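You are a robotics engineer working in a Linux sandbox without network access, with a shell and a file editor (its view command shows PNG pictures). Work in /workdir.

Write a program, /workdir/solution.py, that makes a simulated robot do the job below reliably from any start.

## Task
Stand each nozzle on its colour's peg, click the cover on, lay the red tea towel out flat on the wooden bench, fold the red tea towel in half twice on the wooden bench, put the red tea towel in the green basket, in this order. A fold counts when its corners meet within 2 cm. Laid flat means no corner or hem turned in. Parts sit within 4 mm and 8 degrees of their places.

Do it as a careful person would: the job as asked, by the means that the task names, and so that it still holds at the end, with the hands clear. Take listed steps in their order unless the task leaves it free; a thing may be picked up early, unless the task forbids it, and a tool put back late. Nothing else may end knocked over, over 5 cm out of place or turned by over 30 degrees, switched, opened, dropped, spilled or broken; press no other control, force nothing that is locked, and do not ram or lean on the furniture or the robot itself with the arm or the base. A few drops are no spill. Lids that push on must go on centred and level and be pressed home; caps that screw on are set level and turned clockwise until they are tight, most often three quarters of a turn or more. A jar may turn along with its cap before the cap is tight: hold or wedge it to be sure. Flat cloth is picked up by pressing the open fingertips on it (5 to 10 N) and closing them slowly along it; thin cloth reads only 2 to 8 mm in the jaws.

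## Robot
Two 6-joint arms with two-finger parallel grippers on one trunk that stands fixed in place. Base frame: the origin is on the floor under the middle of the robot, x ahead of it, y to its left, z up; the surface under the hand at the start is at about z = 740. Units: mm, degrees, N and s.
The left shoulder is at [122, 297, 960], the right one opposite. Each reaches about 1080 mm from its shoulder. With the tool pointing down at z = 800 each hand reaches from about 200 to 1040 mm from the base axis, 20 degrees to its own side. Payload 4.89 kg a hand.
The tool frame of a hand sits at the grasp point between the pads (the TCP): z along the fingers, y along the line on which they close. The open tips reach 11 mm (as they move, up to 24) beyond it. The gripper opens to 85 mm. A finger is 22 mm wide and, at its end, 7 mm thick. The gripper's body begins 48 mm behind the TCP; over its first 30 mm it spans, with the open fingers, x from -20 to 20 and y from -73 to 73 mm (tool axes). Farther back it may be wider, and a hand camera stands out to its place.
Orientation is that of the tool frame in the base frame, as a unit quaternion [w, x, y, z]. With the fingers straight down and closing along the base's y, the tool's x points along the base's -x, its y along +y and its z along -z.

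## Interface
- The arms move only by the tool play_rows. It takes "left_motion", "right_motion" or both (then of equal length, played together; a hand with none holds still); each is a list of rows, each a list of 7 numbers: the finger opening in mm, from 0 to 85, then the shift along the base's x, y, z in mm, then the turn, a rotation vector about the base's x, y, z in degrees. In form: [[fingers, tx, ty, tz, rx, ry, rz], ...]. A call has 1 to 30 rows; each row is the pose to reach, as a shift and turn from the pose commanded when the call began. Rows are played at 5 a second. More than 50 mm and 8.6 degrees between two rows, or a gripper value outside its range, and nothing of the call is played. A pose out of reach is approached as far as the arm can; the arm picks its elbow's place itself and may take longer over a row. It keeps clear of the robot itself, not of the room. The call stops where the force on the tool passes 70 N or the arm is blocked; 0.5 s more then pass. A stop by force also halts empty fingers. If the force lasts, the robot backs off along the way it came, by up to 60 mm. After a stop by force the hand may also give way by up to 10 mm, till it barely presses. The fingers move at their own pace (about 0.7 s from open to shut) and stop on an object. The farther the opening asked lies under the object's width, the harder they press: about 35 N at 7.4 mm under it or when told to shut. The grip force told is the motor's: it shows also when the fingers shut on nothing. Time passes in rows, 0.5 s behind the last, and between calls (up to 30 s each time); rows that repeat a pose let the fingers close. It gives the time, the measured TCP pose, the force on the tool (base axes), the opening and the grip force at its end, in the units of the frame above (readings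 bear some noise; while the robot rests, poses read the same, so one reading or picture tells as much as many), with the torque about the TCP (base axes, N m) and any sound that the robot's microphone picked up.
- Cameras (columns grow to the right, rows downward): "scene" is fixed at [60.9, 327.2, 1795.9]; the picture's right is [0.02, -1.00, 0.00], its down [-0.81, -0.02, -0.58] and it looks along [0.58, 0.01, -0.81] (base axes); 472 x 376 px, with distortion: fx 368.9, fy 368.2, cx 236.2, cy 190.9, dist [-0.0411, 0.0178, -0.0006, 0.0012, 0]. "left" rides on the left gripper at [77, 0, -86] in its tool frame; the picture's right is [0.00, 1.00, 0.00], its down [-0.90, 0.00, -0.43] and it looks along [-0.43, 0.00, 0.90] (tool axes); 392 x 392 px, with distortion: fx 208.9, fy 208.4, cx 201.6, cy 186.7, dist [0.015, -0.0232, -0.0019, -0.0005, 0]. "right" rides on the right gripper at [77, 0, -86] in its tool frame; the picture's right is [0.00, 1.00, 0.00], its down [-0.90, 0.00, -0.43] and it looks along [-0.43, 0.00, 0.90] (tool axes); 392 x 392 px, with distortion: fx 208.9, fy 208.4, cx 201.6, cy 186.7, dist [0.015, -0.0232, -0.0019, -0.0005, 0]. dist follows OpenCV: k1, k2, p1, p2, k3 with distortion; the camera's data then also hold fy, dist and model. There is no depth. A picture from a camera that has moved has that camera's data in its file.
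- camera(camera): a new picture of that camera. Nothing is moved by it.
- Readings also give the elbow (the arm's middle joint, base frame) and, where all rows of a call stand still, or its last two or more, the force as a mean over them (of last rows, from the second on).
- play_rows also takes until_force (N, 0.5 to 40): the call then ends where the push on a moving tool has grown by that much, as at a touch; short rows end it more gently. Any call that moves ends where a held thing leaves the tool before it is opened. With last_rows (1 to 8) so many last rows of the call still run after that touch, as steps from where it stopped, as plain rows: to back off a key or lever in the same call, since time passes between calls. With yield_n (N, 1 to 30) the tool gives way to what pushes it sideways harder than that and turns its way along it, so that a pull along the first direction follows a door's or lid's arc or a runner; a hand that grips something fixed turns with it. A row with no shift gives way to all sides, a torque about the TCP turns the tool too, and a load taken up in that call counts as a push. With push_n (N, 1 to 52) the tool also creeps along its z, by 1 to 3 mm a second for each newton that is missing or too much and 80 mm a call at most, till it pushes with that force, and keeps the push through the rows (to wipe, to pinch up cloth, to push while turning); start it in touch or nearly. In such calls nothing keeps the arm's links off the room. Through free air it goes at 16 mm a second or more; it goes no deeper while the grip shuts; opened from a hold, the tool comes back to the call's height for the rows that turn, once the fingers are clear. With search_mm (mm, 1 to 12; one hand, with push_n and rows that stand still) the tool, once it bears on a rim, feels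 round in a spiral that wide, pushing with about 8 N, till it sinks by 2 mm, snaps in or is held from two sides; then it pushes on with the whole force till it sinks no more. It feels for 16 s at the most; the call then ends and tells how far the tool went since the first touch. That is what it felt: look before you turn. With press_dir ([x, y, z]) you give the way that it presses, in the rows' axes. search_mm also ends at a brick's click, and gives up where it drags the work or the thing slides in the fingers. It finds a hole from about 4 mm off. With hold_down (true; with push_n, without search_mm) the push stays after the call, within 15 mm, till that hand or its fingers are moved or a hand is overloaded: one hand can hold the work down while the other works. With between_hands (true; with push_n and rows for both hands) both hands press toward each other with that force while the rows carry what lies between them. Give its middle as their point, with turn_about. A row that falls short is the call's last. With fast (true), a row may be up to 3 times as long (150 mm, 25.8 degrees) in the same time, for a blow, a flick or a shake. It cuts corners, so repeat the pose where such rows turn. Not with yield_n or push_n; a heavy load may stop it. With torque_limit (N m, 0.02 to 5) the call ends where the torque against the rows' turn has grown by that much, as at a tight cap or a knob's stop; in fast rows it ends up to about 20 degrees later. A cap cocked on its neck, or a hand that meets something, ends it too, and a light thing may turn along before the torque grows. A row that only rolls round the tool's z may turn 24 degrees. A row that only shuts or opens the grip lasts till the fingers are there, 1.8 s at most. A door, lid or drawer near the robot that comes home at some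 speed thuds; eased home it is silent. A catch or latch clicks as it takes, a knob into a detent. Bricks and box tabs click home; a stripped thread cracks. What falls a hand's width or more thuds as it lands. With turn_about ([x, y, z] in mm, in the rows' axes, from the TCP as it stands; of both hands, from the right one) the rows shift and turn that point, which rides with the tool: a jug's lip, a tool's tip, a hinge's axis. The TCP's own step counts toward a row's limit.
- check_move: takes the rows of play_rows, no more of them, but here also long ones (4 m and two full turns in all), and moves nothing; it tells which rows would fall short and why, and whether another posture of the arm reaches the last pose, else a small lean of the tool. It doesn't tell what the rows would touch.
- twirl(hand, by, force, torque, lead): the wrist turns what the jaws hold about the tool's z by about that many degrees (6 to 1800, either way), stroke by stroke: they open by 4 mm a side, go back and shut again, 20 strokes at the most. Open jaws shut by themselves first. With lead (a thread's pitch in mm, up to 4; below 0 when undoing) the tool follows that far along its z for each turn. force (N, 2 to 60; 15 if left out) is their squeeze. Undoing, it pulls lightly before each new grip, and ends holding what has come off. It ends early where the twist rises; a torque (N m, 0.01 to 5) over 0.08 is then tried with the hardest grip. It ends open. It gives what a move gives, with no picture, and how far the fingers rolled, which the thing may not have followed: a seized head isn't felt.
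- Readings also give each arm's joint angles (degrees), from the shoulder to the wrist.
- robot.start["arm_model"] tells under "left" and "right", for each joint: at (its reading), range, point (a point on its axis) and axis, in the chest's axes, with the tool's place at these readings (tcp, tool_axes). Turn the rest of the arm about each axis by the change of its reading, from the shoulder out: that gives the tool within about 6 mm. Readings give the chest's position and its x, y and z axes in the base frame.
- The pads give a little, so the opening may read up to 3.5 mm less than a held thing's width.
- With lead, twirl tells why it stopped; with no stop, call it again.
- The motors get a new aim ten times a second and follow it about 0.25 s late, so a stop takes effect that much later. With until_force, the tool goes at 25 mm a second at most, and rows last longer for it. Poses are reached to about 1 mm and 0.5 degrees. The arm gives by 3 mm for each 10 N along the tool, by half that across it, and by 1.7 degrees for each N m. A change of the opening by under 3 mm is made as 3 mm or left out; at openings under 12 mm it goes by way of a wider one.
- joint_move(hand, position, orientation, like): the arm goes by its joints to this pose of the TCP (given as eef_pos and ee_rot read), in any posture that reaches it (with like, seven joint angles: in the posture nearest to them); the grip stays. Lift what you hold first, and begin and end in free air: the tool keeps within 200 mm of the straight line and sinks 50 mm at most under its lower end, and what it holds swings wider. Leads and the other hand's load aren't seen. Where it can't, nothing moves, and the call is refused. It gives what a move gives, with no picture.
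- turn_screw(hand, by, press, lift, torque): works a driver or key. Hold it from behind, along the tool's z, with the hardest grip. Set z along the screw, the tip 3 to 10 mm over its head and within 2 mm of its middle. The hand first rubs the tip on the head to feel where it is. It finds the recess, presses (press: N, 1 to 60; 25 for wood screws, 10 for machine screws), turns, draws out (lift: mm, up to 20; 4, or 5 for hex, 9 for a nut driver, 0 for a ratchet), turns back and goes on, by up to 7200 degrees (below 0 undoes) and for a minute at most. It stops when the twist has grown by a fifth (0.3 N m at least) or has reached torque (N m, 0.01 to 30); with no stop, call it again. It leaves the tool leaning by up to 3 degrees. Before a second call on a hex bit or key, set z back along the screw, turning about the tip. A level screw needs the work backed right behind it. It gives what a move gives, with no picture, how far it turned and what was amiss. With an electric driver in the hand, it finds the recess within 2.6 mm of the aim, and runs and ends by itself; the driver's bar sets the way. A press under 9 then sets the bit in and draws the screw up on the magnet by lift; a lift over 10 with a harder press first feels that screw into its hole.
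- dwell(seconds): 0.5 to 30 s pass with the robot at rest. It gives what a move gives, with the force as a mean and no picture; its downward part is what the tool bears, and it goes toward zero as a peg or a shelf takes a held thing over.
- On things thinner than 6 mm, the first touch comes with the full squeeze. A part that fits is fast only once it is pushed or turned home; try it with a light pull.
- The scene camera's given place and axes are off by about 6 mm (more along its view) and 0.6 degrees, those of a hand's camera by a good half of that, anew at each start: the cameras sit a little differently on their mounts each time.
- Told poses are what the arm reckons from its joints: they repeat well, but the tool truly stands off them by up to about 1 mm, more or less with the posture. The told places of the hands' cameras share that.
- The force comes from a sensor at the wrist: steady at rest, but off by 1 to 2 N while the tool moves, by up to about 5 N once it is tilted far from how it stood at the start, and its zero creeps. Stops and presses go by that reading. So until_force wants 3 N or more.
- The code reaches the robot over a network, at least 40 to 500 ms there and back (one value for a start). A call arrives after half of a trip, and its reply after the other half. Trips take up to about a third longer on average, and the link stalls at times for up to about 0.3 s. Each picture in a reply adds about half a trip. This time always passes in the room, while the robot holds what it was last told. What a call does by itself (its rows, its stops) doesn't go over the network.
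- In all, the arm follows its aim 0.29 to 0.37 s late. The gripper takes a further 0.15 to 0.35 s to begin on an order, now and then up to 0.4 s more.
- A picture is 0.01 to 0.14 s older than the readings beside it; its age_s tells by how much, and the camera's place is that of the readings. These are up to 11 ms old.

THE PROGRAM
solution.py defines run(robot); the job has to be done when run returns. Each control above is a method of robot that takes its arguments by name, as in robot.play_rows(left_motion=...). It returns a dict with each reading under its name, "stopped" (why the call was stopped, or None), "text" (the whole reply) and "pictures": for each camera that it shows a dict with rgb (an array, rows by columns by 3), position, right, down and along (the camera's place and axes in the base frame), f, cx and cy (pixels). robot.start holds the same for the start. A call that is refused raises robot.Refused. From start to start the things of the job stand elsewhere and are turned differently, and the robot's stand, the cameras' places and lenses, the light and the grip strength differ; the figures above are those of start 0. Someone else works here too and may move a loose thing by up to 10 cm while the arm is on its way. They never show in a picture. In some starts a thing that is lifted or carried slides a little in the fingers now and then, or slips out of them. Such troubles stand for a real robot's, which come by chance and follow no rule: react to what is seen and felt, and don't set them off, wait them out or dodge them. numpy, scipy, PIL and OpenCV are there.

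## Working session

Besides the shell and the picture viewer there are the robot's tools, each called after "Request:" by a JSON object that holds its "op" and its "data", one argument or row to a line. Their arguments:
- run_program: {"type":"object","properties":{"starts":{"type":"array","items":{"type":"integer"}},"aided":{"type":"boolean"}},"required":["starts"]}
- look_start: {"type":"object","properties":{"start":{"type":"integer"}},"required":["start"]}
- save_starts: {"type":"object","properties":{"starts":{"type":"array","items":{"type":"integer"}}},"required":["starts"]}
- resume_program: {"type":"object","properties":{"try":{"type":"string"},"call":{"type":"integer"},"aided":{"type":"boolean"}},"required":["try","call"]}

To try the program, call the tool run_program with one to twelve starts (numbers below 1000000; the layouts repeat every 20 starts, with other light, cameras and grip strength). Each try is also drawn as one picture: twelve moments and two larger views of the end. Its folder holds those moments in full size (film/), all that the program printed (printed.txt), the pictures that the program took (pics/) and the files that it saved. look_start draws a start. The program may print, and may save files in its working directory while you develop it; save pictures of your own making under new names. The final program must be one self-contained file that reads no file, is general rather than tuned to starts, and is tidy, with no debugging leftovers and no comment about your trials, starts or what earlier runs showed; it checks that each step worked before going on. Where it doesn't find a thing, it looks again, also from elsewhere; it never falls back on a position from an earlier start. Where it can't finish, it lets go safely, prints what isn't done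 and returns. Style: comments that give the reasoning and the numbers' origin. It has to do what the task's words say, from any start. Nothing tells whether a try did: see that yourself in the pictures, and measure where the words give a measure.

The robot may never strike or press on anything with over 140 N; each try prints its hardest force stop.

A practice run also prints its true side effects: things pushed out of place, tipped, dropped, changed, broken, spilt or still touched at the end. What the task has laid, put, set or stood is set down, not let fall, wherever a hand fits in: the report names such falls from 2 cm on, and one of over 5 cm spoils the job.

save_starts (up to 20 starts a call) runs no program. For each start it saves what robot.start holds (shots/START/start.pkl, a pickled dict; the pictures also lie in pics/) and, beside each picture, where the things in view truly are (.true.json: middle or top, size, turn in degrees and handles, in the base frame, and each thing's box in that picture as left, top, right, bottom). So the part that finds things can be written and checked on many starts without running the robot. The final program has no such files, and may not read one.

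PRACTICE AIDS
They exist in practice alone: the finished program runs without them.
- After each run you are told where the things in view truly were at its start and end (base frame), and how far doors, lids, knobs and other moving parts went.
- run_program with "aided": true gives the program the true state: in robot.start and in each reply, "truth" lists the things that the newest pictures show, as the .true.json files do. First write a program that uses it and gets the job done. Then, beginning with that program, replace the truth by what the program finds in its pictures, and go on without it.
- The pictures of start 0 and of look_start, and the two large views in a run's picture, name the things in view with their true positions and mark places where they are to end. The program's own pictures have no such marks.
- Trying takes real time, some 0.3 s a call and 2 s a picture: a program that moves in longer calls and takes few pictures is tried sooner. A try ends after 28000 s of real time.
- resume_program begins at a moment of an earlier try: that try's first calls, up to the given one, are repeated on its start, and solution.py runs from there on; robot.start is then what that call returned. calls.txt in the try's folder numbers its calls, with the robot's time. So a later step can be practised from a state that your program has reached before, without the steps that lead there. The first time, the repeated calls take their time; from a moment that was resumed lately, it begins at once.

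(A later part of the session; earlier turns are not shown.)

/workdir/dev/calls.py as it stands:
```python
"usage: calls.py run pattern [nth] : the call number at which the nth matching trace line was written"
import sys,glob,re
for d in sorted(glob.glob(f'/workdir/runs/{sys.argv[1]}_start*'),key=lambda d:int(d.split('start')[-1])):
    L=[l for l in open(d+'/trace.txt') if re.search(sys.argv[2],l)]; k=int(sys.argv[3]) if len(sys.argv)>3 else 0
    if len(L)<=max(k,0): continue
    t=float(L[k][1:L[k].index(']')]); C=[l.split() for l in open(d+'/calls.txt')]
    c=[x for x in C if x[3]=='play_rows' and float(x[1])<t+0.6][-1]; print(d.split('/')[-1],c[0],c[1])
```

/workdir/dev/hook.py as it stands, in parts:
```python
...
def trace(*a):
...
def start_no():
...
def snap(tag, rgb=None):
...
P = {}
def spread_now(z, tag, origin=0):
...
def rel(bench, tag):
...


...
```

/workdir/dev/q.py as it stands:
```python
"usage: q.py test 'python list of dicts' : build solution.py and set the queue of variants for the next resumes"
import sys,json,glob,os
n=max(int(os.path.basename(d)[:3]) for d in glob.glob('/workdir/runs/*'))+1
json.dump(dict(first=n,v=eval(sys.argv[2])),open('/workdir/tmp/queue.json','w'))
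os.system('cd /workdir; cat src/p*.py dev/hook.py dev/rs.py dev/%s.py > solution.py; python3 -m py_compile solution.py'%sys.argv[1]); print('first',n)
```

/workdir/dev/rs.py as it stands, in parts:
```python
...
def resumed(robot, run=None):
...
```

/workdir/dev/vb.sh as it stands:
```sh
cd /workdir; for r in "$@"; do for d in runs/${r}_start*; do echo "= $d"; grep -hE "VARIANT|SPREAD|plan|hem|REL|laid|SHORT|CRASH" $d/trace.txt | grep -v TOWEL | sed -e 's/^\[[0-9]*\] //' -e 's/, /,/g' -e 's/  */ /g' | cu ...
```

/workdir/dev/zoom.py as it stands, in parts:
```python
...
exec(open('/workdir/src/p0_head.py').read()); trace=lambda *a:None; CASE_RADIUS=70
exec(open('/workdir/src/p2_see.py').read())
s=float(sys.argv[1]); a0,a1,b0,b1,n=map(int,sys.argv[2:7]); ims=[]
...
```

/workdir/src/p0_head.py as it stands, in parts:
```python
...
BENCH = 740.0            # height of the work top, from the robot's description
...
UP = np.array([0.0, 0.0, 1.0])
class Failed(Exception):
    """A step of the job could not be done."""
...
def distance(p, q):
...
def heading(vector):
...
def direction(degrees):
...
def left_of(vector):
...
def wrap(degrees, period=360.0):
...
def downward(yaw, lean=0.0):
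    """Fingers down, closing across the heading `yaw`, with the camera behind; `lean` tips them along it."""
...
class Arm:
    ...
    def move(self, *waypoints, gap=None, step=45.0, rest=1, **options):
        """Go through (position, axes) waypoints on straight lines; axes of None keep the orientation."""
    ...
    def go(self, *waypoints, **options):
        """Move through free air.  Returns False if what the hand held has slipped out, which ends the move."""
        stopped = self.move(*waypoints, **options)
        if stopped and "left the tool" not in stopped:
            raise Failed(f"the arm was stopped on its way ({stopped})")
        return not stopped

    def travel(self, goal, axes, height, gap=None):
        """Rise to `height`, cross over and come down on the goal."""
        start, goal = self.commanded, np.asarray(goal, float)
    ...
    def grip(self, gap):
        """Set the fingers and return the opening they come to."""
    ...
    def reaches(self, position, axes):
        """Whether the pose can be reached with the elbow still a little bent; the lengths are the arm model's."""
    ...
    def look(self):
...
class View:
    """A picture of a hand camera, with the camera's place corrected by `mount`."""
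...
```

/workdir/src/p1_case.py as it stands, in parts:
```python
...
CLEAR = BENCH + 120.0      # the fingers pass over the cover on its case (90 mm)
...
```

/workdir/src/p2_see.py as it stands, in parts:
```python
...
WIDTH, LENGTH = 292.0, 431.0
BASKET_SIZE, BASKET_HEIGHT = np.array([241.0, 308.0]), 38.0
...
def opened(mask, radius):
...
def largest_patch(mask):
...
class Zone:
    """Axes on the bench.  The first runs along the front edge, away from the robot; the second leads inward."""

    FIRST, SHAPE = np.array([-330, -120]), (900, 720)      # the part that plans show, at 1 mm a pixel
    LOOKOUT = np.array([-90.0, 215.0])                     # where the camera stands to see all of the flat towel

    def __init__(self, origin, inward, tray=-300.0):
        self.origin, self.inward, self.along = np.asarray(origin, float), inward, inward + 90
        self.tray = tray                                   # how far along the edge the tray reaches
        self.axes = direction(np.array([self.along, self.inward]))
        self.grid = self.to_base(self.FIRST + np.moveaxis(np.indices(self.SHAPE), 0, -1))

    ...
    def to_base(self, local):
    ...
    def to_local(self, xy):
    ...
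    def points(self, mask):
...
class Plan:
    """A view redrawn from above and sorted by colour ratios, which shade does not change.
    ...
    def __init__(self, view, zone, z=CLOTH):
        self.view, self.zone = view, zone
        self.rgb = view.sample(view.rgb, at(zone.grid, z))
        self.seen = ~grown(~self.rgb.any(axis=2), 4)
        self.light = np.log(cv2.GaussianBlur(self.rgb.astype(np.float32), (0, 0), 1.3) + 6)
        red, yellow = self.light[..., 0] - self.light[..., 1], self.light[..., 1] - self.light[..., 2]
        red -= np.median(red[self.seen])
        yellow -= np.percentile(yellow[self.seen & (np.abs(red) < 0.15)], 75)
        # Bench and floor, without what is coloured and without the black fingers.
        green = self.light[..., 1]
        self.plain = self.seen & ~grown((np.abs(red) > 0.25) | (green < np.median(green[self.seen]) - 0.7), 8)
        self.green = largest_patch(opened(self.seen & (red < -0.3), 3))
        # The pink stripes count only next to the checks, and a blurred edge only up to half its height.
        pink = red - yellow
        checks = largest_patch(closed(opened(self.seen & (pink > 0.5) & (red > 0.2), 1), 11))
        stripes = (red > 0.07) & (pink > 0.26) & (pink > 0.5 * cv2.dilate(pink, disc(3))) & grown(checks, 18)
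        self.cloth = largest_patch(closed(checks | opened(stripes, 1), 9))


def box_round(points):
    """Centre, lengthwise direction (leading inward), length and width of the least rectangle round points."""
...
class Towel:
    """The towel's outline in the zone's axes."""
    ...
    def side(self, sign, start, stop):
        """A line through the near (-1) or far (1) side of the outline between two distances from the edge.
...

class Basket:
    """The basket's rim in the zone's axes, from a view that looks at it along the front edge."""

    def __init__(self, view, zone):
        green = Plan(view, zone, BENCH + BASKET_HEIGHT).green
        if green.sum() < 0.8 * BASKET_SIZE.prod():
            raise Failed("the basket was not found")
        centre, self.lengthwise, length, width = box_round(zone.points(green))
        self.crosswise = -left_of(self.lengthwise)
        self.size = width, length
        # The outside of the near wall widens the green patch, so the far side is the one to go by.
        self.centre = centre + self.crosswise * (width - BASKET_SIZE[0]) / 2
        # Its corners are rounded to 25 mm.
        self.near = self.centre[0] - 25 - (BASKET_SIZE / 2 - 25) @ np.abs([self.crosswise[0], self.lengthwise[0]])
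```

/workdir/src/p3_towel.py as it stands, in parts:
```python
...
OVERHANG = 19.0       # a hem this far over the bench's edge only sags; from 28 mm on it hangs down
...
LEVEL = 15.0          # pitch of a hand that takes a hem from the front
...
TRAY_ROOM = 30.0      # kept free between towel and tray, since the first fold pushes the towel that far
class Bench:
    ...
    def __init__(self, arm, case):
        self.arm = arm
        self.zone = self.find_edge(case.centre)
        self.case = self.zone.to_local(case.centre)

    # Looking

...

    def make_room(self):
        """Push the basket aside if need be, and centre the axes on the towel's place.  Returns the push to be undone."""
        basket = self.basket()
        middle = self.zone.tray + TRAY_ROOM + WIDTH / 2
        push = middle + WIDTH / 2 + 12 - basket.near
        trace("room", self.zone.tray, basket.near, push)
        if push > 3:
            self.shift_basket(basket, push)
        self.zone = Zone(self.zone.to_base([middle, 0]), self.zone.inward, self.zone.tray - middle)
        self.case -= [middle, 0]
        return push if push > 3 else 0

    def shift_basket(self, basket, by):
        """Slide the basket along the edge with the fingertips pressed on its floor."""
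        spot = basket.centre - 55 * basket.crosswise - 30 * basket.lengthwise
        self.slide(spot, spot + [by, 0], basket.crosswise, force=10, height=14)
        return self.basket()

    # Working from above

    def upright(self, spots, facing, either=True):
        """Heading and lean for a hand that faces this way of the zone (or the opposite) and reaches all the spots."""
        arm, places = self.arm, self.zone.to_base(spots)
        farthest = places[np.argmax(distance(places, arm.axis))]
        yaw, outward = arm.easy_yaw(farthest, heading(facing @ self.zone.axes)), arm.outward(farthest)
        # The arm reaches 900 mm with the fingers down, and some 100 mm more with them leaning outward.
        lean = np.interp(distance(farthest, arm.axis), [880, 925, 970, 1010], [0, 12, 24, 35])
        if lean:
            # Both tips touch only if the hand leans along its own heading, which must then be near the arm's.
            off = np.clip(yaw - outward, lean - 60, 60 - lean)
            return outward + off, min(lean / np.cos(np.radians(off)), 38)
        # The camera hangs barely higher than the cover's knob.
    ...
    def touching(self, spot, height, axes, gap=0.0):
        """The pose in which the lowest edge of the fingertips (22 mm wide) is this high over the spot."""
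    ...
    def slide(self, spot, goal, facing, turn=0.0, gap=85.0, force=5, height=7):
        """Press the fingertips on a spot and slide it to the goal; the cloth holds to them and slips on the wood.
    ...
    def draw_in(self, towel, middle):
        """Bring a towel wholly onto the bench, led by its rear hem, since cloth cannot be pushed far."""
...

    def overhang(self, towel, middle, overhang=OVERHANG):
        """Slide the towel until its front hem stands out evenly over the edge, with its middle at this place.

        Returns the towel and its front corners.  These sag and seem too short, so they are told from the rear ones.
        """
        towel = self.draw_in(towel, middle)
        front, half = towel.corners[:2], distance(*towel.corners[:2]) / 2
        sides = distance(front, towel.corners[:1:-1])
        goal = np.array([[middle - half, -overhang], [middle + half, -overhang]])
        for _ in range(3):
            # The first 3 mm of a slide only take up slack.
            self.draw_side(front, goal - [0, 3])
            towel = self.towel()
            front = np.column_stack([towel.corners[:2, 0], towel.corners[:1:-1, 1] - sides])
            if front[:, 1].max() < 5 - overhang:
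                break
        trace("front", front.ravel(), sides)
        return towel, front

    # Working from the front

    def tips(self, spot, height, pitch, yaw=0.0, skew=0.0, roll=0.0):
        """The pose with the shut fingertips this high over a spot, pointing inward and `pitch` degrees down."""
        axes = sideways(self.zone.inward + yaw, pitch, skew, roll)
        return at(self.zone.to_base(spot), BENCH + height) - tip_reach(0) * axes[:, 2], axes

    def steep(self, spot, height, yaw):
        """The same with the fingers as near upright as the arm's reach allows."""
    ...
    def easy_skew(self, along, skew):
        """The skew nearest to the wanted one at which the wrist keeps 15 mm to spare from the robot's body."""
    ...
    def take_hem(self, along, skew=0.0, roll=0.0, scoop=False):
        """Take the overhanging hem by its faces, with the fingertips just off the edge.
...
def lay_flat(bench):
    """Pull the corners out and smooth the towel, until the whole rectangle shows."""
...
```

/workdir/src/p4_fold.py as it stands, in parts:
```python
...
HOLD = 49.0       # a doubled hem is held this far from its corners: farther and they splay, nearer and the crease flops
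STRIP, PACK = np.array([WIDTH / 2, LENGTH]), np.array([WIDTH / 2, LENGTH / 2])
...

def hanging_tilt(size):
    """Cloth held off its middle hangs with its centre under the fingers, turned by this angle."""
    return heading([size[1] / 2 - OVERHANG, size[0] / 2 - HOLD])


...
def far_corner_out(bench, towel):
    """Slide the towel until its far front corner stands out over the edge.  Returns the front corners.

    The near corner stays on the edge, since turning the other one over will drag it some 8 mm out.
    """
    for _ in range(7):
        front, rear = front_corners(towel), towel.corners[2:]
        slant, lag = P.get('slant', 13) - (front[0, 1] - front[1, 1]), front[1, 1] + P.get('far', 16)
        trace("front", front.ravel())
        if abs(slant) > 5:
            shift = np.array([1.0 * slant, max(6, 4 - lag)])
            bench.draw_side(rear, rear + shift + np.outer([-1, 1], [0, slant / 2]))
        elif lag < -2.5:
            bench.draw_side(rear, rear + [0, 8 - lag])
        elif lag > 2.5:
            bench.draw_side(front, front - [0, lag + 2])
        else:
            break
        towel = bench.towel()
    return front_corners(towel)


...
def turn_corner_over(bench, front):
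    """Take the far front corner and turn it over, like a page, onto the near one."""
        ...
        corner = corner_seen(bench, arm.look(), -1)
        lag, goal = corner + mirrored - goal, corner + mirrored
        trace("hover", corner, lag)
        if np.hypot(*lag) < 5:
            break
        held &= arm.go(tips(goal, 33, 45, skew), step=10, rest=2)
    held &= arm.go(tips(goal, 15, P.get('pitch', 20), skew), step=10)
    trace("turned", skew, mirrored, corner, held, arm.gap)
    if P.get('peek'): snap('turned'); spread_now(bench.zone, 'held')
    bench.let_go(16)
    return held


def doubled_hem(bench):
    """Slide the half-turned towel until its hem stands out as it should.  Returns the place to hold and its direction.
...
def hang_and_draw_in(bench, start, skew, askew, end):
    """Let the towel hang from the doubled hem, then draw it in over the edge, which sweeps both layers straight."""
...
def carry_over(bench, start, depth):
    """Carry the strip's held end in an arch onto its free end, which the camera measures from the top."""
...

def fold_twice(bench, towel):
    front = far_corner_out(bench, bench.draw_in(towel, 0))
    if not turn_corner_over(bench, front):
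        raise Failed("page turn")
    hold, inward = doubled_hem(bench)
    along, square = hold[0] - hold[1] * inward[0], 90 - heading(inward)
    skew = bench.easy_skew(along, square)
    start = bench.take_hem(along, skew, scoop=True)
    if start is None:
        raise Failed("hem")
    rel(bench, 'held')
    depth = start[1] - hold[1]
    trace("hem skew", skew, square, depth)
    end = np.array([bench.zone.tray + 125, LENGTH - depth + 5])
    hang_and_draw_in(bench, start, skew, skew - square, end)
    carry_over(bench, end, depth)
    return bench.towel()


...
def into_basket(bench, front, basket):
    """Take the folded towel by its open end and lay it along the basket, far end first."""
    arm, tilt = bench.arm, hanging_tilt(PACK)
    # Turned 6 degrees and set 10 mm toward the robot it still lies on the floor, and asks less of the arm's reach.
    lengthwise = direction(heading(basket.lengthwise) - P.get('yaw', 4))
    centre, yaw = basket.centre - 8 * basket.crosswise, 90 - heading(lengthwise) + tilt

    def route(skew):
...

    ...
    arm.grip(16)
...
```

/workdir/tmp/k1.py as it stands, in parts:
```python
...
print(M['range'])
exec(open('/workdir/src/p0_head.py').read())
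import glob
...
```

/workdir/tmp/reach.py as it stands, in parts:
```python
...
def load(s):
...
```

Request:
{"op": "resume_program", "data": {
  "try": "076_start19",
  "call": 130,
  "aided": true
}}

```text
start 19: the program ran to its end; ended at 355 s after 49 calls; force stops 0; side effects: none; picture: runs/081_start19/film.png
truly, at the start (base frame, mm): red piping nozzle middle [548.0, 127.0, 766.0], turned -135.0 degrees; orange piping nozzle middle [438.0, 151.0, 766.0], turned -135.0 degrees; yellow piping nozzle middle [615.0, 59.0, 766.0], turned -135.0 degrees; green piping nozzle middle [481.0, 194.0, 766.0], turned -135.0 degrees; blue piping nozzle middle [573.0, 17.0, 766.0], turned -135.0 degrees; purple piping nozzle middle [506.0, 84.0, 766.0], turned -135.0 degrees; case cover middle [575.0, 264.0, 784.0], turned -135.0 degrees; red tea towel middle [812.0, 389.0, 759.0], its own corners [[909.0, 390.0, 741.0], [893.0, 317.0, 741.0], [693.0, 431.0, 741.0], [820.0, 535.0, 741.0]], 26% lying open; wooden bench top [960.0, 256.0, 740.0], turned -135.0 degrees; towel basket top [970.0, 573.0, 744.0], turned -129.0 degrees; nozzle leaflet middle [905.0, -156.0, 873.0], turned -140.0 degrees; nozzle tray middle [582.0, 161.0, 746.0], turned -135.0 degrees; nozzle case middle [685.0, 153.0, 765.0], turned -135.0 degrees
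truly, at the end (base frame, mm): red piping nozzle middle [548.0, 127.0, 766.0], turned -135.0 degrees; orange piping nozzle middle [438.0, 151.0, 766.0], turned -135.0 degrees; yellow piping nozzle middle [615.0, 59.0, 766.0], turned -135.0 degrees; green piping nozzle middle [481.0, 194.0, 766.0], turned -135.0 degrees; blue piping nozzle middle [573.0, 17.0, 766.0], turned -135.0 degrees; purple piping nozzle middle [506.0, 84.0, 766.0], turned -135.0 degrees; case cover middle [575.0, 264.0, 784.0], turned -135.0 degrees; red tea towel middle [959.0, 581.0, 751.0], its own corners [[832.0, 572.0, 747.0], [834.0, 589.0, 746.0], [839.0, 582.0, 749.0], [840.0, 581.0, 759.0]], 25% lying open; wooden bench top [960.0, 256.0, 740.0], turned -135.0 degrees; towel basket top [978.0, 579.0, 744.0], turned -130.0 degrees; green basket middle [978.0, 579.0, 760.0], turned -130.0 degrees
```

Request:
{"op": "resume_program", "data": {
  "try": "076_start13",
  "call": 127,
  "aided": true
}}

```text
start 13: the program ran to its end; ended at 346 s after 27 calls; force stops 0; side effects: none; picture: runs/082_start13/film.png
truly, at the start (base frame, mm): red piping nozzle middle [513.0, 303.0, 766.0], turned -135.0 degrees; orange piping nozzle middle [403.0, 328.0, 766.0], turned -135.0 degrees; yellow piping nozzle middle [580.0, 236.0, 766.0], turned -135.0 degrees; green piping nozzle middle [445.0, 371.0, 766.0], turned -135.0 degrees; blue piping nozzle middle [537.0, 194.0, 766.0], turned -135.0 degrees; purple piping nozzle middle [470.0, 261.0, 766.0], turned -135.0 degrees; case cover middle [540.0, 441.0, 784.0], turned -135.0 degrees; red tea towel middle [777.0, 566.0, 759.0], its own corners [[874.0, 567.0, 741.0], [857.0, 493.0, 741.0], [657.0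, 608.0, 741.0], [785.0, 712.0, 741.0]], 26% lying open; wooden bench top [925.0, 433.0, 740.0], turned -135.0 degrees; towel basket top [1006.0, 792.0, 744.0], turned -139.0 degrees; nozzle leaflet middle [853.0, 34.0, 873.0], turned -138.0 degrees; nozzle tray middle [547.0, 337.0, 746.0], turned -135.0 degrees; nozzle case middle [650.0, 330.0, 765.0], turned -135.0 degrees
truly, at the end (base frame, mm): red piping nozzle middle [513.0, 303.0, 766.0], turned -135.0 degrees; orange piping nozzle middle [403.0, 328.0, 766.0], turned -135.0 degrees; yellow piping nozzle middle [580.0, 236.0, 766.0], turned -135.0 degrees; green piping nozzle middle [445.0, 371.0, 766.0], turned -135.0 degrees; blue piping nozzle middle [537.0, 194.0, 766.0], turned -135.0 degrees; purple piping nozzle middle [470.0, 261.0, 766.0], turned -135.0 degrees; case cover middle [540.0, 441.0, 784.0], turned -135.0 degrees; red tea towel middle [1057.0, 754.0, 760.0], its own corners [[967.0, 725.0, 745.0], [981.0, 725.0, 751.0], [991.0, 720.0, 777.0], [997.0, 720.0, 783.0]], 18% lying open; wooden bench top [925.0, 433.0, 740.0], turned -135.0 degrees; towel basket top [1006.0, 792.0, 744.0], turned -139.0 degrees; green basket middle [1006.0, 792.0, 760.0], turned -139.0 degrees
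```

Request:
{"op": "resume_program", "data": {
  "try": "076_start5",
  "call": 122,
  "aided": true
}}

```text
start 5: the program ran to its end; ended at 337 s after 64 calls; force stops 0; side effects: none; picture: runs/083_start5/film.png
truly, at the start (base frame, mm): red piping nozzle middle [513.0, 91.0, 766.0], turned -135.0 degrees; orange piping nozzle middle [403.0, 116.0, 766.0], turned -135.0 degrees; yellow piping nozzle middle [580.0, 24.0, 766.0], turned -135.0 degrees; green piping nozzle middle [445.0, 158.0, 766.0], turned -135.0 degrees; blue piping nozzle middle [537.0, -18.0, 766.0], turned -135.0 degrees; purple piping nozzle middle [470.0, 49.0, 766.0], turned -135.0 degrees; case cover middle [540.0, 228.0, 784.0], turned -135.0 degrees; red tea towel middle [777.0, 354.0, 759.0], its own corners [[874.0, 355.0, 741.0], [857.0, 281.0, 741.0], [657.0, 396.0, 741.0], [785.0, 500.0, 741.0]], 26% lying open; wooden bench top [925.0, 221.0, 740.0], turned -135.0 degrees; towel basket top [989.0, 544.0, 744.0], turned -133.0 degrees; nozzle case middle [650.0, 118.0, 765.0], turned -135.0 degrees; nozzle tray middle [547.0, 125.0, 746.0], turned -135.0 degrees; nozzle leaflet middle [896.0, -212.0, 873.0], turned -135.0 degrees
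truly, at the end (base frame, mm): red piping nozzle middle [513.0, 91.0, 766.0], turned -135.0 degrees; orange piping nozzle middle [403.0, 116.0, 766.0], turned -135.0 degrees; yellow piping nozzle middle [580.0, 24.0, 766.0], turned -135.0 degrees; green piping nozzle middle [445.0, 158.0, 766.0], turned -135.0 degrees; blue piping nozzle middle [537.0, -18.0, 766.0], turned -135.0 degrees; purple piping nozzle middle [470.0, 49.0, 766.0], turned -135.0 degrees; case cover middle [540.0, 228.0, 784.0], turned -135.0 degrees; red tea towel middle [975.0, 550.0, 752.0], its own corners [[848.0, 554.0, 745.0], [855.0, 563.0, 747.0], [857.0, 557.0, 747.0], [855.0, 554.0, 755.0]], 25% lying open; wooden bench top [925.0, 221.0, 740.0], turned -135.0 degrees; towel basket top [989.0, 544.0, 744.0], turned -133.0 degrees; green basket middle [989.0, 544.0, 760.0], turned -133.0 degrees
```

```bash
cd /workdir; sh dev/vb.sh 081 082 083
```

```text
= runs/081_start19
VARIANT {'run': '076','hold': 30};SPREAD folded 14 15 [[-138,19,3],[-126,12,2],[-132,15,4],[-135,15,13]] 0.26 27;SPREAD aside 15 15 [[-79,12,3],[-66,5,2],[-72,7,4],[-74,8,13]] 0.26 27;SPREAD slid 15 15 [[-81,-15,2],[-67,-22,-1],[-74,-19,2],[-75,-20,11]] 0.26 20;plan 0 25 -46.00 [-49.2 -24.9] 2.21 27.21;hem -49.16 4.30 [ 0.6 -2.9 11.8];REL held [[-31,-11,-1],[-18,-16,3],[-25,-13,3],[-28,-14,5]];REL hang [[-31,-8,5],[-18,-14,7],[-25,-10,8],[-26,-11,10]];laid 25.00 True 4.30 [-0.4 -0.3 1.3] [ 1.1 -0.4 0.3];REL down [[-27,-1,16],[-14,-6,19],[-19,-3,19],[-21,-3,21]];SPREAD END 17 17 [[-107,-98,7],[-94,-109,6],[-95,-100,9],[-95,-99,19]] 0.25 34;
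= runs/082_start13
VARIANT {'run': '076','hold': 30};SPREAD folded 7 13 [[-138,13,1],[-131,14,3],[-134,13,6],[-134,12,13]] 0.26 25;SPREAD slid 8 16 [[-132,-18,-9],[-124,-17,-3],[-126,-19,-1],[-128,-20,6]] 0.26 19;plan 40 30 -105.90 [-98.5 -27.6] -0.43 29.57;hem -98.49 6.80 [-0.2 -0.4 4.8];REL held [[-33,-12,-4],[-27,-10,2],[-28,-13,4],[-30,-12,7]];REL hang [[-32,-13,5],[-26,-11,6],[-26,-13,8],[-29,-13,9]];SHORT into_basket None [165.5 -75.3 221.4] [-36.5,86.0,0.0,1.3,145.4,39.9,62.4] right_elbow: [-51.0,-452.0,136;laid 30.00 True 4.00 [-1.8 -0.7 -1. ] [165.5 -75.3 221.4];REL down [[-32,-12,5],[-26,-10,5],[-27,-12,7],[-28,-12,8]];SPREAD END 30 49 [[-76,21,5],[-67,31,11],[-63,41,37],[-59,46,43]] 0.18 50;
= runs/083_start5
VARIANT {'run': '076','hold': 30};SPREAD folded 13 16 [[-142,24,1],[-130,19,2],[-137,24,4],[-142,21,12]] 0.25 28;SPREAD aside 13 15 [[-23,16,1],[-10,13,2],[-16,16,4],[-21,15,13]] 0.26 28;SPREAD slid 13 17 [[-23,-14,-7],[-10,-18,-3],[-17,-16,2],[-22,-17,9]] 0.26 22;plan 0 25 7.16 [ 7.4 -22.9] 1.30 26.30;hem 7.38 4.30 [ 2.9 -0.1 5.1];REL held [[-30,-11,-7],[-19,-11,2],[-25,-9,2],[-31,-12,4]];REL hang [[-31,-9,1],[-18,-11,5],[-24,-9,6],[-29,-11,10]];laid 25.00 True 4.00 [ 1.2 0.6 -1.6] [ 1. 0.3 -0.9];REL down [[-29,-5,13],[-16,-5,15],[-21,-1,15],[-25,-1,20]];SPREAD END 11 12 [[-93,-107,5],[-82,-108,7],[-85,-103,7],[-89,-102,15]] 0.25 33;
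```

```bash
cd /workdir; python3 dev/calls.py 082 'hem '; cat > dev/g10.py <<'E'
@guarded
def run(robot):
    bench, v = resumed(robot); P.update(v, peek=1); arm = bench.arm; arm.asked_gap = 0
    start = np.array([-98.5, -7.4]); square, tilt, skew = -0.4, 24.7, 30; got = 29.6
    arm.go(bench.tips(start, 14, LEVEL, 0, got), bench.tips(start + [0, 12], 45, LEVEL, 0, got), step=10, rest=0)
    lift = [bench.tips(start + ahead * direction(90 - square - tilt), height, pitch, square + tilt, skew - tilt)
            for ahead, height, pitch in [(45, 110, 20), (110, 210, 30), (150, 300, 30)]]
    arm.go(*lift, step=20)
    for spot, h, pitch, yaw in [((170, 200), 300, 50, 25), ((260, 150), 300, 50, 25), ((150, 200), 300, 70, 0), ((100, 200), 330, 90, 0), ((330, 200), 330, 45, 25), ((200, 200), 330, 50, 0)]:
        pose = bench.tips(spot, h, pitch, yaw, 5)
        if arm.reaches(*pose):
            arm.go(pose, step=20); snap('%s %d %d' % (spot, pitch, yaw))
        else: trace('no', spot)
    rel(bench, 'hang')
E
python3 dev/q.py g10 "[dict(run='076')]"
```

```text
082_start13 141 322.9
first 84
```

Request:
{"op": "resume_program", "data": {
  "try": "082_start13",
  "call": 141,
  "aided": true
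}}

```text
start 13: the program ran to its end; ended at 343 s after 13 calls; force stops 0; side effects: tips towel is still touched; picture: runs/084_start13/film.png
truly, at the start (base frame, mm): red piping nozzle middle [513.0, 303.0, 766.0], turned -135.0 degrees; orange piping nozzle middle [403.0, 328.0, 766.0], turned -135.0 degrees; yellow piping nozzle middle [580.0, 236.0, 766.0], turned -135.0 degrees; green piping nozzle middle [445.0, 371.0, 766.0], turned -135.0 degrees; blue piping nozzle middle [537.0, 194.0, 766.0], turned -135.0 degrees; purple piping nozzle middle [470.0, 261.0, 766.0], turned -135.0 degrees; case cover middle [540.0, 441.0, 784.0], turned -135.0 degrees; red tea towel middle [777.0, 566.0, 759.0], its own corners [[874.0, 567.0, 741.0], [857.0, 493.0, 741.0], [657.0, 608.0, 741.0], [785.0, 712.0, 741.0]], 26% lying open; wooden bench top [925.0, 433.0, 740.0], turned -135.0 degrees; towel basket top [1006.0, 792.0, 744.0], turned -139.0 degrees; nozzle leaflet middle [853.0, 34.0, 873.0], turned -138.0 degrees; nozzle tray middle [547.0, 337.0, 746.0], turned -135.0 degrees; nozzle case middle [650.0, 330.0, 765.0], turned -135.0 degrees
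truly, at the end (base frame, mm): red piping nozzle middle [513.0, 303.0, 766.0], turned -135.0 degrees; orange piping nozzle middle [403.0, 328.0, 766.0], turned -135.0 degrees; yellow piping nozzle middle [580.0, 236.0, 766.0], turned -135.0 degrees; green piping nozzle middle [445.0, 371.0, 766.0], turned -135.0 degrees; blue piping nozzle middle [537.0, 194.0, 766.0], turned -135.0 degrees; purple piping nozzle middle [470.0, 261.0, 766.0], turned -135.0 degrees; case cover middle [540.0, 441.0, 784.0], turned -135.0 degrees; red tea towel middle [932.0, 703.0, 971.0], its own corners [[891.0, 707.0, 1087.0], [897.0, 708.0, 1085.0], [896.0, 709.0, 1088.0], [896.0, 707.0, 1088.0]], 9% lying open; wooden bench top [925.0, 433.0, 740.0], turned -135.0 degrees; towel basket top [1006.0, 792.0, 744.0], turned -139.0 degrees; green basket middle [1006.0, 792.0, 760.0], turned -139.0 degrees
```

```bash
cd /workdir; cut -c1-200 runs/084_start13/trace.txt; python3 dev/snaps.py 0 392 0 392 0.65 6 $(for f in runs/084_start13/v*.pkl; do b=$(basename $f .pkl); echo 084/13/${b#v}; done)
```

```text
[323] VARIANT {'run': '076'}
[340] no (330, 200)
[342] REL hang [[-25, -17, 17], [-20, -14, 15], [-20, -15, 18], [-21, -14, 18]]
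(255, 1530, 3)
```

View /workdir/tmp/a.png

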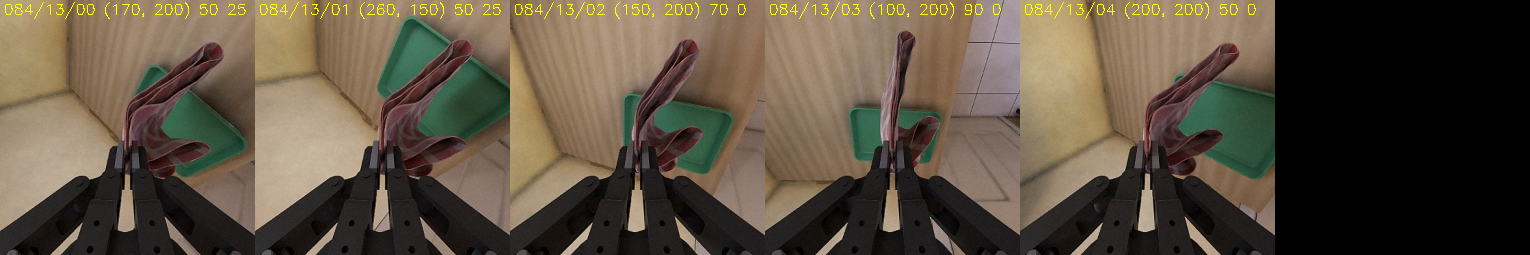

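```bash
cd /workdir; cp src/p4_fold.py old/p4_084.py; cp src/p3_towel.py old/p3_084.py; grep -h SHORT runs/07[0-6]*/trace.txt | cut -c1-120 | head; grep -H "free end" runs/07[4-6]*/trace.txt | sed 's/runs.//;s/.trace.txt//' | while read l; do d=${l%%:*}; echo "$l | $(grep -h 'SPREAD folded' runs/$d/trace.txt | cut -c1-110) $(grep -h 'pack' runs/$d/trace.txt)"; done
python3 - <<'E'
import re
s=open('src/p2_see.py').read()
s=s.replace("np.array([-330, -120]), (900, 720)","np.array([-330, -120]), (940, 720)")
s=s.replace("self.green = largest_patch(opened(self.seen & (red < -0.3), 3))","self.green = opened(self.seen & (red < -0.3), 3)")
a=s.index("class Basket:")
s=s[:a]+'''class Basket:
    """The basket's rim in the zone's axes, from a view that looks at it along the front edge."""

    def __init__(self, view, zone):
        # The towel may hide its middle, so all large green patches on this side of the tray count.
        labels, _ = ndimage.label(Plan(view, zone, BENCH + BASKET_HEIGHT).green)
        green = zone.points((labels > 0) & (np.bincount(labels.ravel()) > 1500)[labels])
        green = green[green[:, 0] > zone.tray + 50]
        if len(green) < 0.2 * BASKET_SIZE.prod():
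            raise Failed("the basket was not found")
        centre, self.lengthwise, length, width = box_round(green)
        self.crosswise = -left_of(self.lengthwise)
        self.size = width, length
        if not (-10 < width - BASKET_SIZE[0] < 30 and abs(length - BASKET_SIZE[1]) < 15):
            raise Failed("the basket was not found")
        # The outside of the near wall widens the green patch, so the far side is the one to go by.
        self.centre = centre + self.crosswise * (width - BASKET_SIZE[0]) / 2
        # Its corners are rounded to 25 mm.
        self.near = self.centre[0] - 25 - (BASKET_SIZE / 2 - 25) @ np.abs([self.crosswise[0], self.lengthwise[0]])

    def holds(self, points):
        return (np.abs((points - self.centre) @ np.array([self.crosswise, self.lengthwise]).T) < BASKET_SIZE / 2).all()
'''
open('src/p2_see.py','w').write(s)
E
cat > tmp/t.py <<'E'
import sys,pickle,glob
for f in sorted(glob.glob('/workdir/src/p*.py')): exec(open(f).read())
np.set_printoptions(precision=0,suppress=True,linewidth=200)
def test(f,zone):
    d=pickle.load(open(f,'rb')); z=Zone(*(d.get('zone') or zone)); w=d['truth'].get('towel basket')
    try:
        b=Basket(View(d['picture'],d['mount']),z); print(f[5:],np.array(b.size),w and b.centre-z.to_local(w['top']),w and round(wrap(heading(b.lengthwise @ z.axes) - w['yaw'] - 90, 180),1))
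    except Failed as e: print(f,'FAIL')
def zone_of(r): return [d for d in (pickle.load(open(f,'rb')) for f in sorted(glob.glob(f'runs/{r}/v*.pkl'))) if 'zone' in d][-1]['zone']
for f in sorted(glob.glob('runs/084*/v*.pkl')): test(f,zone_of('082_start13'))
for r in ('080_start3','081_start19','082_start13','083_start5'): test(sorted(glob.glob(f'runs/{r}/v*.pkl'))[-1],zone_of(r))
for f in sorted(glob.glob('runs/07[45]*/b*.pkl')): test(f,None)
E
python3 tmp/t.py
```

```text
[263] SHORT carry_over None [ 159.8 -124.2 -165.7] [-1.5, 85.3, 0.0, 1.6, 87.4, 89.7, 51.3]  right_elbow: [-51.9, -445.2
074_start2:[300] free end [-142.4    0. ] [ 5.3 57.1] 142.03 8.80 | [315] SPREAD folded 11 15 [[-141, 11, 1], [-134, 14, 3], [-137, 11, 4], [-145, 16, 12]] 0.26 28 [315] pack 224.31 152.84
075_start11:[241] free end [-135.3    0. ] [ 4.8 57.1] 139.21 13.24 | [254] SPREAD folded 6 14 [[-135, 14, 1], [-131, 12, 2], [-132, 16, 5], [-130, 17, 14]] 0.26 25 [254] pack 219.25 151.38
076_start0:[303] free end [-138.4    0. ] [ 5.  57.1] 139.17 10.15 | [318] SPREAD folded 7 14 [[-141, 11, 1], [-136, 14, 3], [-140, 17, 5], [-142, 17, 14]] 0.26 25 [318] pack 221.73 150.98
076_start1:[260] free end [-136.5    0. ] [ 5.2 57.1] 136.98 10.76 | [274] SPREAD folded 9 15 [[-137, 10, 1], [-131, 10, 3], [-133, 14, 4], [-136, 17, 15]] 0.26 25 [274] pack 220.81 150.07
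076_start13:[276] free end [-136.4    0. ] [ 5.7 57. ] 140.65 9.30 | [290] SPREAD folded 7 13 [[-138, 13, 1], [-131, 14, 3], [-134, 13, 6], [-134, 12, 13]] 0.26 25 [290] pack 225.49 151.22
076_start16:[276] free end [-135.5    0. ] [ 4.4 57.1] 138.17 3.04 | [289] SPREAD folded 5 12 [[-136, 7, 1], [-132, 7, 3], [-136, 5, 5], [-137, 8, 13]] 0.26 25 [289] pack 226.07 151.41
076_start19:[265] free end [-136.2    0. ] [ 4.7 57.1] 142.52 13.97 | [279] SPREAD folded 14 15 [[-138, 19, 3], [-126, 12, 2], [-132, 15, 4], [-135, 15, 13]] 0.26 27 [279] pack 225.88 149.32
076_start3:[271] free end [-134.4    0. ] [ 5.  57.1] 139.13 9.87 | [287] SPREAD folded 5 12 [[-135, 11, 1], [-130, 13, 3], [-131, 9, 5], [-133, 12, 13]] 0.26 26 [287] pack 223.72 149.96
076_start5:[248] free end [-142.7    0. ] [ 5.4 57. ] 145.16 16.74 | [262] SPREAD folded 13 16 [[-142, 24, 1], [-130, 19, 2], [-137, 24, 4], [-142, 21, 12]] 0.25 28 [262] pack 227.97 150.43
076_start9:[220] free end [-142.2    0. ] [ 5.6 57. ] 147.89 11.81 | [233] SPREAD folded 26 26 [[-143, 23, 2], [-121, 8, 1], [-135, 17, 5], [-135, 8, 13]] 0.26 27 [233] pack 231.70 155.69
084_start13/v00.pkl [241. 312.] [ 0. -2.] 0.0
084_start13/v01.pkl [240. 311.] [ 1. -1.] 0.3
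084_start13/v02.pkl [241. 311.] [ 2. -1.] 0.0
084_start13/v03.pkl [242. 310.] [ 2. -0.] 0.4
runs/084_start13/v04.pkl FAIL
080_start3/v05.pkl [254. 310.] [4. 1.] 0.8
081_start19/v05.pkl [241. 308.] [-0. -0.] 0.3
082_start13/v04.pkl [248. 311.] [ 2. -0.] 0.3
083_start5/v05.pkl [244. 310.] [1. 0.] -0.7
```

```bash
cd /workdir; python3 - <<'E'
s=open('src/p0_head.py').read()
s=s.replace('''            raise Failed(f"the arm was stopped on its way ({stopped})")
        return not stopped
''','''            raise Failed(f"the arm was stopped on its way ({stopped})")
        if not stopped and distance(self.position, waypoints[-1][0]) > 20:
            raise Failed("a place was out of the arm's reach")
        return not stopped
''')
open('src/p0_head.py','w').write(s)

s=open('src/p3_towel.py').read()
s=s.replace('''        self.case = self.zone.to_local(case.centre)
''','''        self.case = self.zone.to_local(case.centre)
        self.basket_shift = 0.0       # how far the hand has slid the basket along the edge
''')
a=s.index("    def make_room(self):"); b=s.index("    # Working from above")
s=s[:a]+'''    def make_room(self):
        """Slide the basket aside if the flat towel needs the room, and centre the axes on the towel's place."""
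        basket = self.basket()
        middle = self.zone.tray + TRAY_ROOM + WIDTH / 2
        for _ in range(3):
            push = middle + WIDTH / 2 + 12 - basket.near
            trace("room", self.zone.tray, basket.near, push)
            if push < 5:
                break
            basket = self.shift_basket(basket, push)
        self.zone = Zone(self.zone.to_base([middle, 0]), self.zone.inward, self.zone.tray - middle)
        self.case -= [middle, 0]

    def shift_basket(self, basket, by):
        """Slide the empty basket along the edge with the fingertips pressed on its floor.  Returns it as it then stands."""
        spot = basket.centre - 55 * basket.crosswise - 30 * basket.lengthwise
        self.slide(spot, spot + [by, 0], basket.crosswise, force=10, height=14)
        moved = self.basket()
        self.basket_shift += moved.centre[0] - basket.centre[0]
        return moved

    def push_basket(self, basket, by):
        """Push the basket away from outside, with both open fingers against its near wall."""
        wall = basket.centre - BASKET_SIZE[0] / 2 * basket.crosswise
        axes = downward(*self.upright([wall + [by, 0]], basket.crosswise))
        self.arm.travel(*self.touching(wall - [25, 0], 15, axes, 85), CLEAR + 20, 85)
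        self.arm.move(self.touching(wall + [by - 5, 0], 15, axes, 85), step=5, until_force=15)
        self.arm.go((self.arm.commanded - 60 * axes[:, 2], None), rest=0)
        self.basket_shift += self.basket().centre[0] - basket.centre[0]

'''+s[b:]
a=s.index("    def overhang(self"); b=s.index("    # Working from the front")
s=s[:a]+s[b:]
open('src/p3_towel.py','w').write(s)

s=open('src/p4_fold.py').read()
import re
s=re.sub(r"P\.get\('(\w+)', ((?:\[[^\]]*\])|[-\d.]+)\)",r"\2",s)
s=s.replace("def hanging_tilt(size):","def hanging_tilt(size, hold=HOLD):").replace("size[0] / 2 - HOLD])","size[0] / 2 - hold])")
s=s.replace("    if P.get('peek'): snap('turned'); spread_now(bench.zone, 'held')\n","    snap('turned'); spread_now(bench.zone, 'held')\n")
s=s.replace("(end + depth + -4)","(end + depth - 4)").replace("HOLD + 0)","HOLD)").replace("1.0 * slant","slant")
a=s.index("def fold_twice(")
s=s[:a]+'''def fold_once_through(bench, towel):
    """Make both folds in the flat towel."""
    for _ in range(3):
        if turn_corner_over(bench, far_corner_out(bench, bench.draw_in(towel, 0))):
            break
        towel = lay_flat(bench)
    else:
        raise Failed("the towel's corner could not be turned over")
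    for _ in range(3):
        hold, inward = doubled_hem(bench)
        along, square = hold[0] - hold[1] * inward[0], 90 - heading(inward)
        skew = bench.easy_skew(along, square)
        start = bench.take_hem(along, skew, scoop=True)
        if start is not None:
            break
    else:
        raise Failed("the doubled hem could not be taken")
    rel(bench, 'held')
    depth = start[1] - hold[1]
    trace("hem skew", skew, square, depth)
    end = np.array([bench.zone.tray + 125, LENGTH - depth + 5])
    if not (hang_and_draw_in(bench, start, skew, skew - square, end) and carry_over(bench, end, depth)):
        raise Failed("the towel slipped out while it was being folded")


def is_folded(pack):
    """A corner that misses the others by 20 mm makes the outline about 12 mm longer or 8 mm wider."""
    trace("pack", pack.length, pack.width); spread_now(pack.zone, 'folded')
    return abs(pack.length - 222) < 12 and abs(pack.width - 149) < 8


def fold_twice(bench, towel):
    fold_once_through(bench, towel)
    return is_folded(bench.towel())
'''
open('src/p4_fold.py','w').write(s)
E
cat > src/p5_basket.py <<'E'


# ------------------------------------------------------------------------------------------------------- basket

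GRIP = 30.0       # the folded towel is held this near its corners, so that they cannot part
SKEW = 30.0       # and with the fingers turned toward its middle, which also spares the arm's reach
TILT = hanging_tilt(PACK, GRIP)


def way_down(bench, centre, lengthwise, skew):
    """Poses that lay the hanging towel down round `centre`, far end first.

    At the end the hand is steep enough for its body to clear the basket's rim.
    """
    yaw = 90 - heading(lengthwise) + TILT
    return [bench.tips(centre + ahead * direction(90 - yaw), height, pitch, yaw, skew - TILT) for ahead, height, pitch in
            [(80, 300, 20), (100, 250, 20), (90, 210, 20), (50, 165, 25), (-65, 62, 50), (-100, 30, 55)]]


def way_into(bench, basket, skew, shift=0.0):
    """The way down into the basket, or None if it is out of reach.  The floor has 29 mm to spare round the towel."""
    centre = basket.centre + [shift, 0] - 14 * basket.crosswise - 8 * basket.lengthwise
    poses = way_down(bench, centre, basket.lengthwise, skew)
    return poses if all(bench.arm.reaches(*pose) for pose in poses) else None


def fetch_basket(bench):
    """Slide the basket back to its place, or as little nearer as the arm needs."""
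    basket = bench.basket()
    for _ in range(3):
        back = 10 - bench.basket_shift if bench.basket_shift > 25 else 0
        shift = next((by for by in back - np.arange(0, 150, 5) if way_into(bench, basket, SKEW - 3, by)), None)
        trace("fetch", bench.basket_shift, shift)
        if shift is None:
            break
        if shift == 0:
            return basket
        # The first 3 mm of a slide only take up slack.
        basket = bench.shift_basket(basket, shift - 5)
    raise Failed("the basket could not be brought within reach")


def open_end_out(bench, basket):
    """Slide the folded towel until its open end stands out over the edge.  Returns the place to hold and its direction."""
    pack = bench.towel()
    # The robot's body leaves more room for a skewed hand farther along the edge.
    here, last = pack.corners[0, 0] + GRIP, basket.near - 19 - PACK[0] + GRIP
    along = next((along for along in np.arange(here, last, 20) if bench.easy_skew(along - 5, SKEW) == SKEW), last)
    if along > here + 15:
        spot = pack.centre + 25 * pack.crosswise
        bench.slide(spot, spot + [along - here, 0], pack.crosswise, 90 - heading(pack.lengthwise))
        pack = bench.towel()
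    length = None
    for count in range(4):
        foot, inward = pack.side(-1, 20, 150)
        sideward = -left_of(inward)
        across, reach = (pack.outline - foot) @ sideward, (pack.outline - foot) @ inward
        # The end droops once it overhangs, so from then on it is told from the fold at the rear.
        rear = np.median(reach[(abs(across - 50) < 25) & (reach > 120)])
        length = length or rear - np.percentile(reach[(abs(across - 35) < 20) & (reach < reach.min() + 40)], 30)
        hold = foot + inward * (rear - length) + GRIP * sideward
        trace("open end", hold, inward * 57.3, length)
        if count == 3 or hold[1] < 1 - OVERHANG:
            break
        spot = hold + 55 * inward + 45 * sideward
        bench.slide(spot, spot - [0, hold[1] + OVERHANG + 3], inward, 90 - heading(inward))
        pack = bench.towel()
    return hold, inward


def carry_to_basket(bench, basket):
    """Take the folded towel by its corners and lay it in the basket, or back on the bench if that has been moved away."""
    arm, tips = bench.arm, bench.tips
    hold, inward = open_end_out(bench, basket)
    square = 90 - heading(inward)
    skew = bench.easy_skew(hold[0], SKEW + square)
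    start = bench.take_hem(hold[0], skew)
    if start is None:
        return
    rel(bench, 'held')
    # The wrist is nearly straight here and its joints swing fast, so the hand leaves the edge slowly and unturned.
    held = arm.go(tips(start, 14, LEVEL, 0, skew), tips(start + [0, 12], 45, LEVEL, 0, skew), step=10, rest=0)
    skew -= square
    lift = [tips(start + ahead * direction(90 - square - TILT), height, pitch, square + TILT, skew - TILT)
            for ahead, height, pitch in [(45, 110, 20), (110, 210, 30), (150, 300, 30)]]
    # From here the camera sees the basket on both sides of the hanging towel.
    lookouts = [tips(basket.centre - [back, 0], 300, 70, 0, skew - TILT) for back in (165, 200, 235, 270)]
    if not (held and arm.go(*lift, next((pose for pose in lookouts if arm.reaches(*pose)), lookouts[-1]), step=20, rest=3)):
        return
    try:
        poses = way_into(bench, Basket(arm.look(), bench.zone), skew)
    except Failed:
        poses = None
    trace("carry", skew, square, poses is not None)
    poses = poses or way_down(bench, np.array([bench.zone.tray + 110, 135]), direction(90), skew)
    if arm.go(poses[0], step=20, rest=5):
        arm.go(*poses[1:], step=15)
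    rel(bench, 'down')
    arm.grip(16)
    back = arm.commanded - 45 * arm.axes[:, 2]
    arm.go((back, None), (back + 120 * UP, None), step=15, rest=0)


def put_in_basket(bench):
    for _ in range(3):
        carry_to_basket(bench, fetch_basket(bench))
        basket = bench.basket()
        towel = Towel(Plan(basket.view, bench.zone, BENCH + 12))
        spread_now(bench.zone, 'END', basket.centre)
        if basket.holds(towel.outline):
            return
        if basket.holds(towel.centre):
            raise Failed("the towel lies on the basket's rim")
    raise Failed("the towel could not be put in the basket")


def return_basket(bench):
    """Leave the basket within 35 mm of where it was found."""
    for _ in range(3):
        if bench.basket_shift > 35:
            bench.shift_basket(bench.basket(), -bench.basket_shift)
        elif bench.basket_shift < -35:
            bench.push_basket(bench.basket(), -bench.basket_shift)
E
sed -i 's/        # The towel may hide its middle, so all large/        self.view = view\n        # The towel may hide its middle, so all large/' src/p2_see.py
cat > dev/g9.py <<'E'
@guarded
def run(robot):
    bench, v = resumed(robot); P.update(v, peek=1); arm = bench.arm
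    push = [float(l.split()[-1]) for l in open('/workdir/runs/%s_start%d/trace.txt' % (v['run'], start_no())) if ' room ' in l][0]
    bench.basket_shift = v.get('shift', max(push, 0))
    put_in_basket(bench); return_basket(bench); trace('shift', bench.basket_shift)
E
python3 dev/q.py g9 "[dict(run='076', shift=-30)]"; sed -i 's/VARIANT|SPREAD|plan|hem|REL|laid|SHORT|CRASH/VARIANT|SPREAD|fetch|open end|carry|hem|REL|shift|SHORT|CRASH/' dev/vb.sh
```

```text
first 85
```

Request:
{"op": "resume_program", "data": {
  "try": "076_start13",
  "call": 127,
  "aided": true
}}

```text
start 13: the program ran to its end; ended at 370 s after 37 calls; force stops 0; side effects: none; picture: runs/085_start13/film.png
truly, at the start (base frame, mm): red piping nozzle middle [513.0, 303.0, 766.0], turned -135.0 degrees; orange piping nozzle middle [403.0, 328.0, 766.0], turned -135.0 degrees; yellow piping nozzle middle [580.0, 236.0, 766.0], turned -135.0 degrees; green piping nozzle middle [445.0, 371.0, 766.0], turned -135.0 degrees; blue piping nozzle middle [537.0, 194.0, 766.0], turned -135.0 degrees; purple piping nozzle middle [470.0, 261.0, 766.0], turned -135.0 degrees; case cover middle [540.0, 441.0, 784.0], turned -135.0 degrees; red tea towel middle [777.0, 566.0, 759.0], its own corners [[874.0, 567.0, 741.0], [857.0, 493.0, 741.0], [657.0, 608.0, 741.0], [785.0, 712.0, 741.0]], 26% lying open; wooden bench top [925.0, 433.0, 740.0], turned -135.0 degrees; towel basket top [1006.0, 792.0, 744.0], turned -139.0 degrees; nozzle leaflet middle [853.0, 34.0, 873.0], turned -138.0 degrees; nozzle tray middle [547.0, 337.0, 746.0], turned -135.0 degrees; nozzle case middle [650.0, 330.0, 765.0], turned -135.0 degrees
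truly, at the end (base frame, mm): red piping nozzle middle [513.0, 303.0, 766.0], turned -135.0 degrees; orange piping nozzle middle [403.0, 328.0, 766.0], turned -135.0 degrees; yellow piping nozzle middle [580.0, 236.0, 766.0], turned -135.0 degrees; green piping nozzle middle [445.0, 371.0, 766.0], turned -135.0 degrees; blue piping nozzle middle [537.0, 194.0, 766.0], turned -135.0 degrees; purple piping nozzle middle [470.0, 261.0, 766.0], turned -135.0 degrees; case cover middle [540.0, 441.0, 784.0], turned -135.0 degrees; red tea towel middle [1006.0, 814.0, 752.0], its own corners [[879.0, 839.0, 745.0], [886.0, 844.0, 747.0], [886.0, 840.0, 748.0], [888.0, 838.0, 753.0]], 24% lying open; wooden bench top [925.0, 433.0, 740.0], turned -135.0 degrees; towel basket top [1027.0, 809.0, 744.0], turned -139.0 degrees
```

```bash
cd /workdir; W=300 sh dev/vb.sh 085; grep -E "BASKET|slide" runs/085*/trace.txt | cut -c1-130
```

```text
= runs/085_start13
VARIANT {'run': '076','shift': -30};fetch -30 -25;fetch -60.25 0;open end [-107. 2.4] [ 5.5 57. ] 215.63;open end [-96.6 -27.7] [-1.4 57.3] 215.63;hem -96.59 4.00 [ 1. -0.6 7.7];REL held [[-33,-12,-3],[-26,-10,2],[-28,-13,4],[-31,-13,6]];carry 30.00 -1.39 True;REL down [[-30,-8,15],[-24,-3,15],[-24,-5,18],[-24,-4,20]];SPREAD END 9 12 [[-87,-123,5],[-78,-122,7],[-81,-119,8],[-81,-116,13]] 0.24 30;shift -3.18;
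[292] BASKET [318.5 202.2] [247.8 310.3] [ 1.7 -0.6] 0.37 zone [  -5.5 -399.5] -45.03 -176.00
[298] slide [265.5 168.8] [235.5 168.8] 0.00 20.67 None 0.40 [ 3.   2.4 10.8] [ 1.   0.9 -9.4]
[302] BASKET [288.2 202.3] [244.6 310.2] [ 1.2 -0.6] 0.05 zone [  -5.5 -399.5] -45.03 -176.00
[311] slide [-56.9  52.8] [-56.9  28.4] 5.52 0.00 None -0.60 [ 1.  -1.4  4.5] [ 0.6 -0.2 -2.8]
[337] BASKET [288.1 202.8] [240.8 312.1] [ 1.1 -0. ] -0.11 zone [  -5.5 -399.5] -45.03 -176.00
[356] BASKET [288.1 202.4] [244.7 310. ] [ 1.  -0.4] 0.04 zone [  -5.5 -399.5] -45.03 -176.00
[358] BASKET [288.1 202.5] [244.7 310. ] [ 1.  -0.4] 0.09 zone [  -5.5 -399.5] -45.03 -176.00
[369] BASKET [345.1 204.5] [250.4 310.5] [ 1.5 -1.1] -0.50 zone [  -5.5 -399.5] -45.03 -176.00
```

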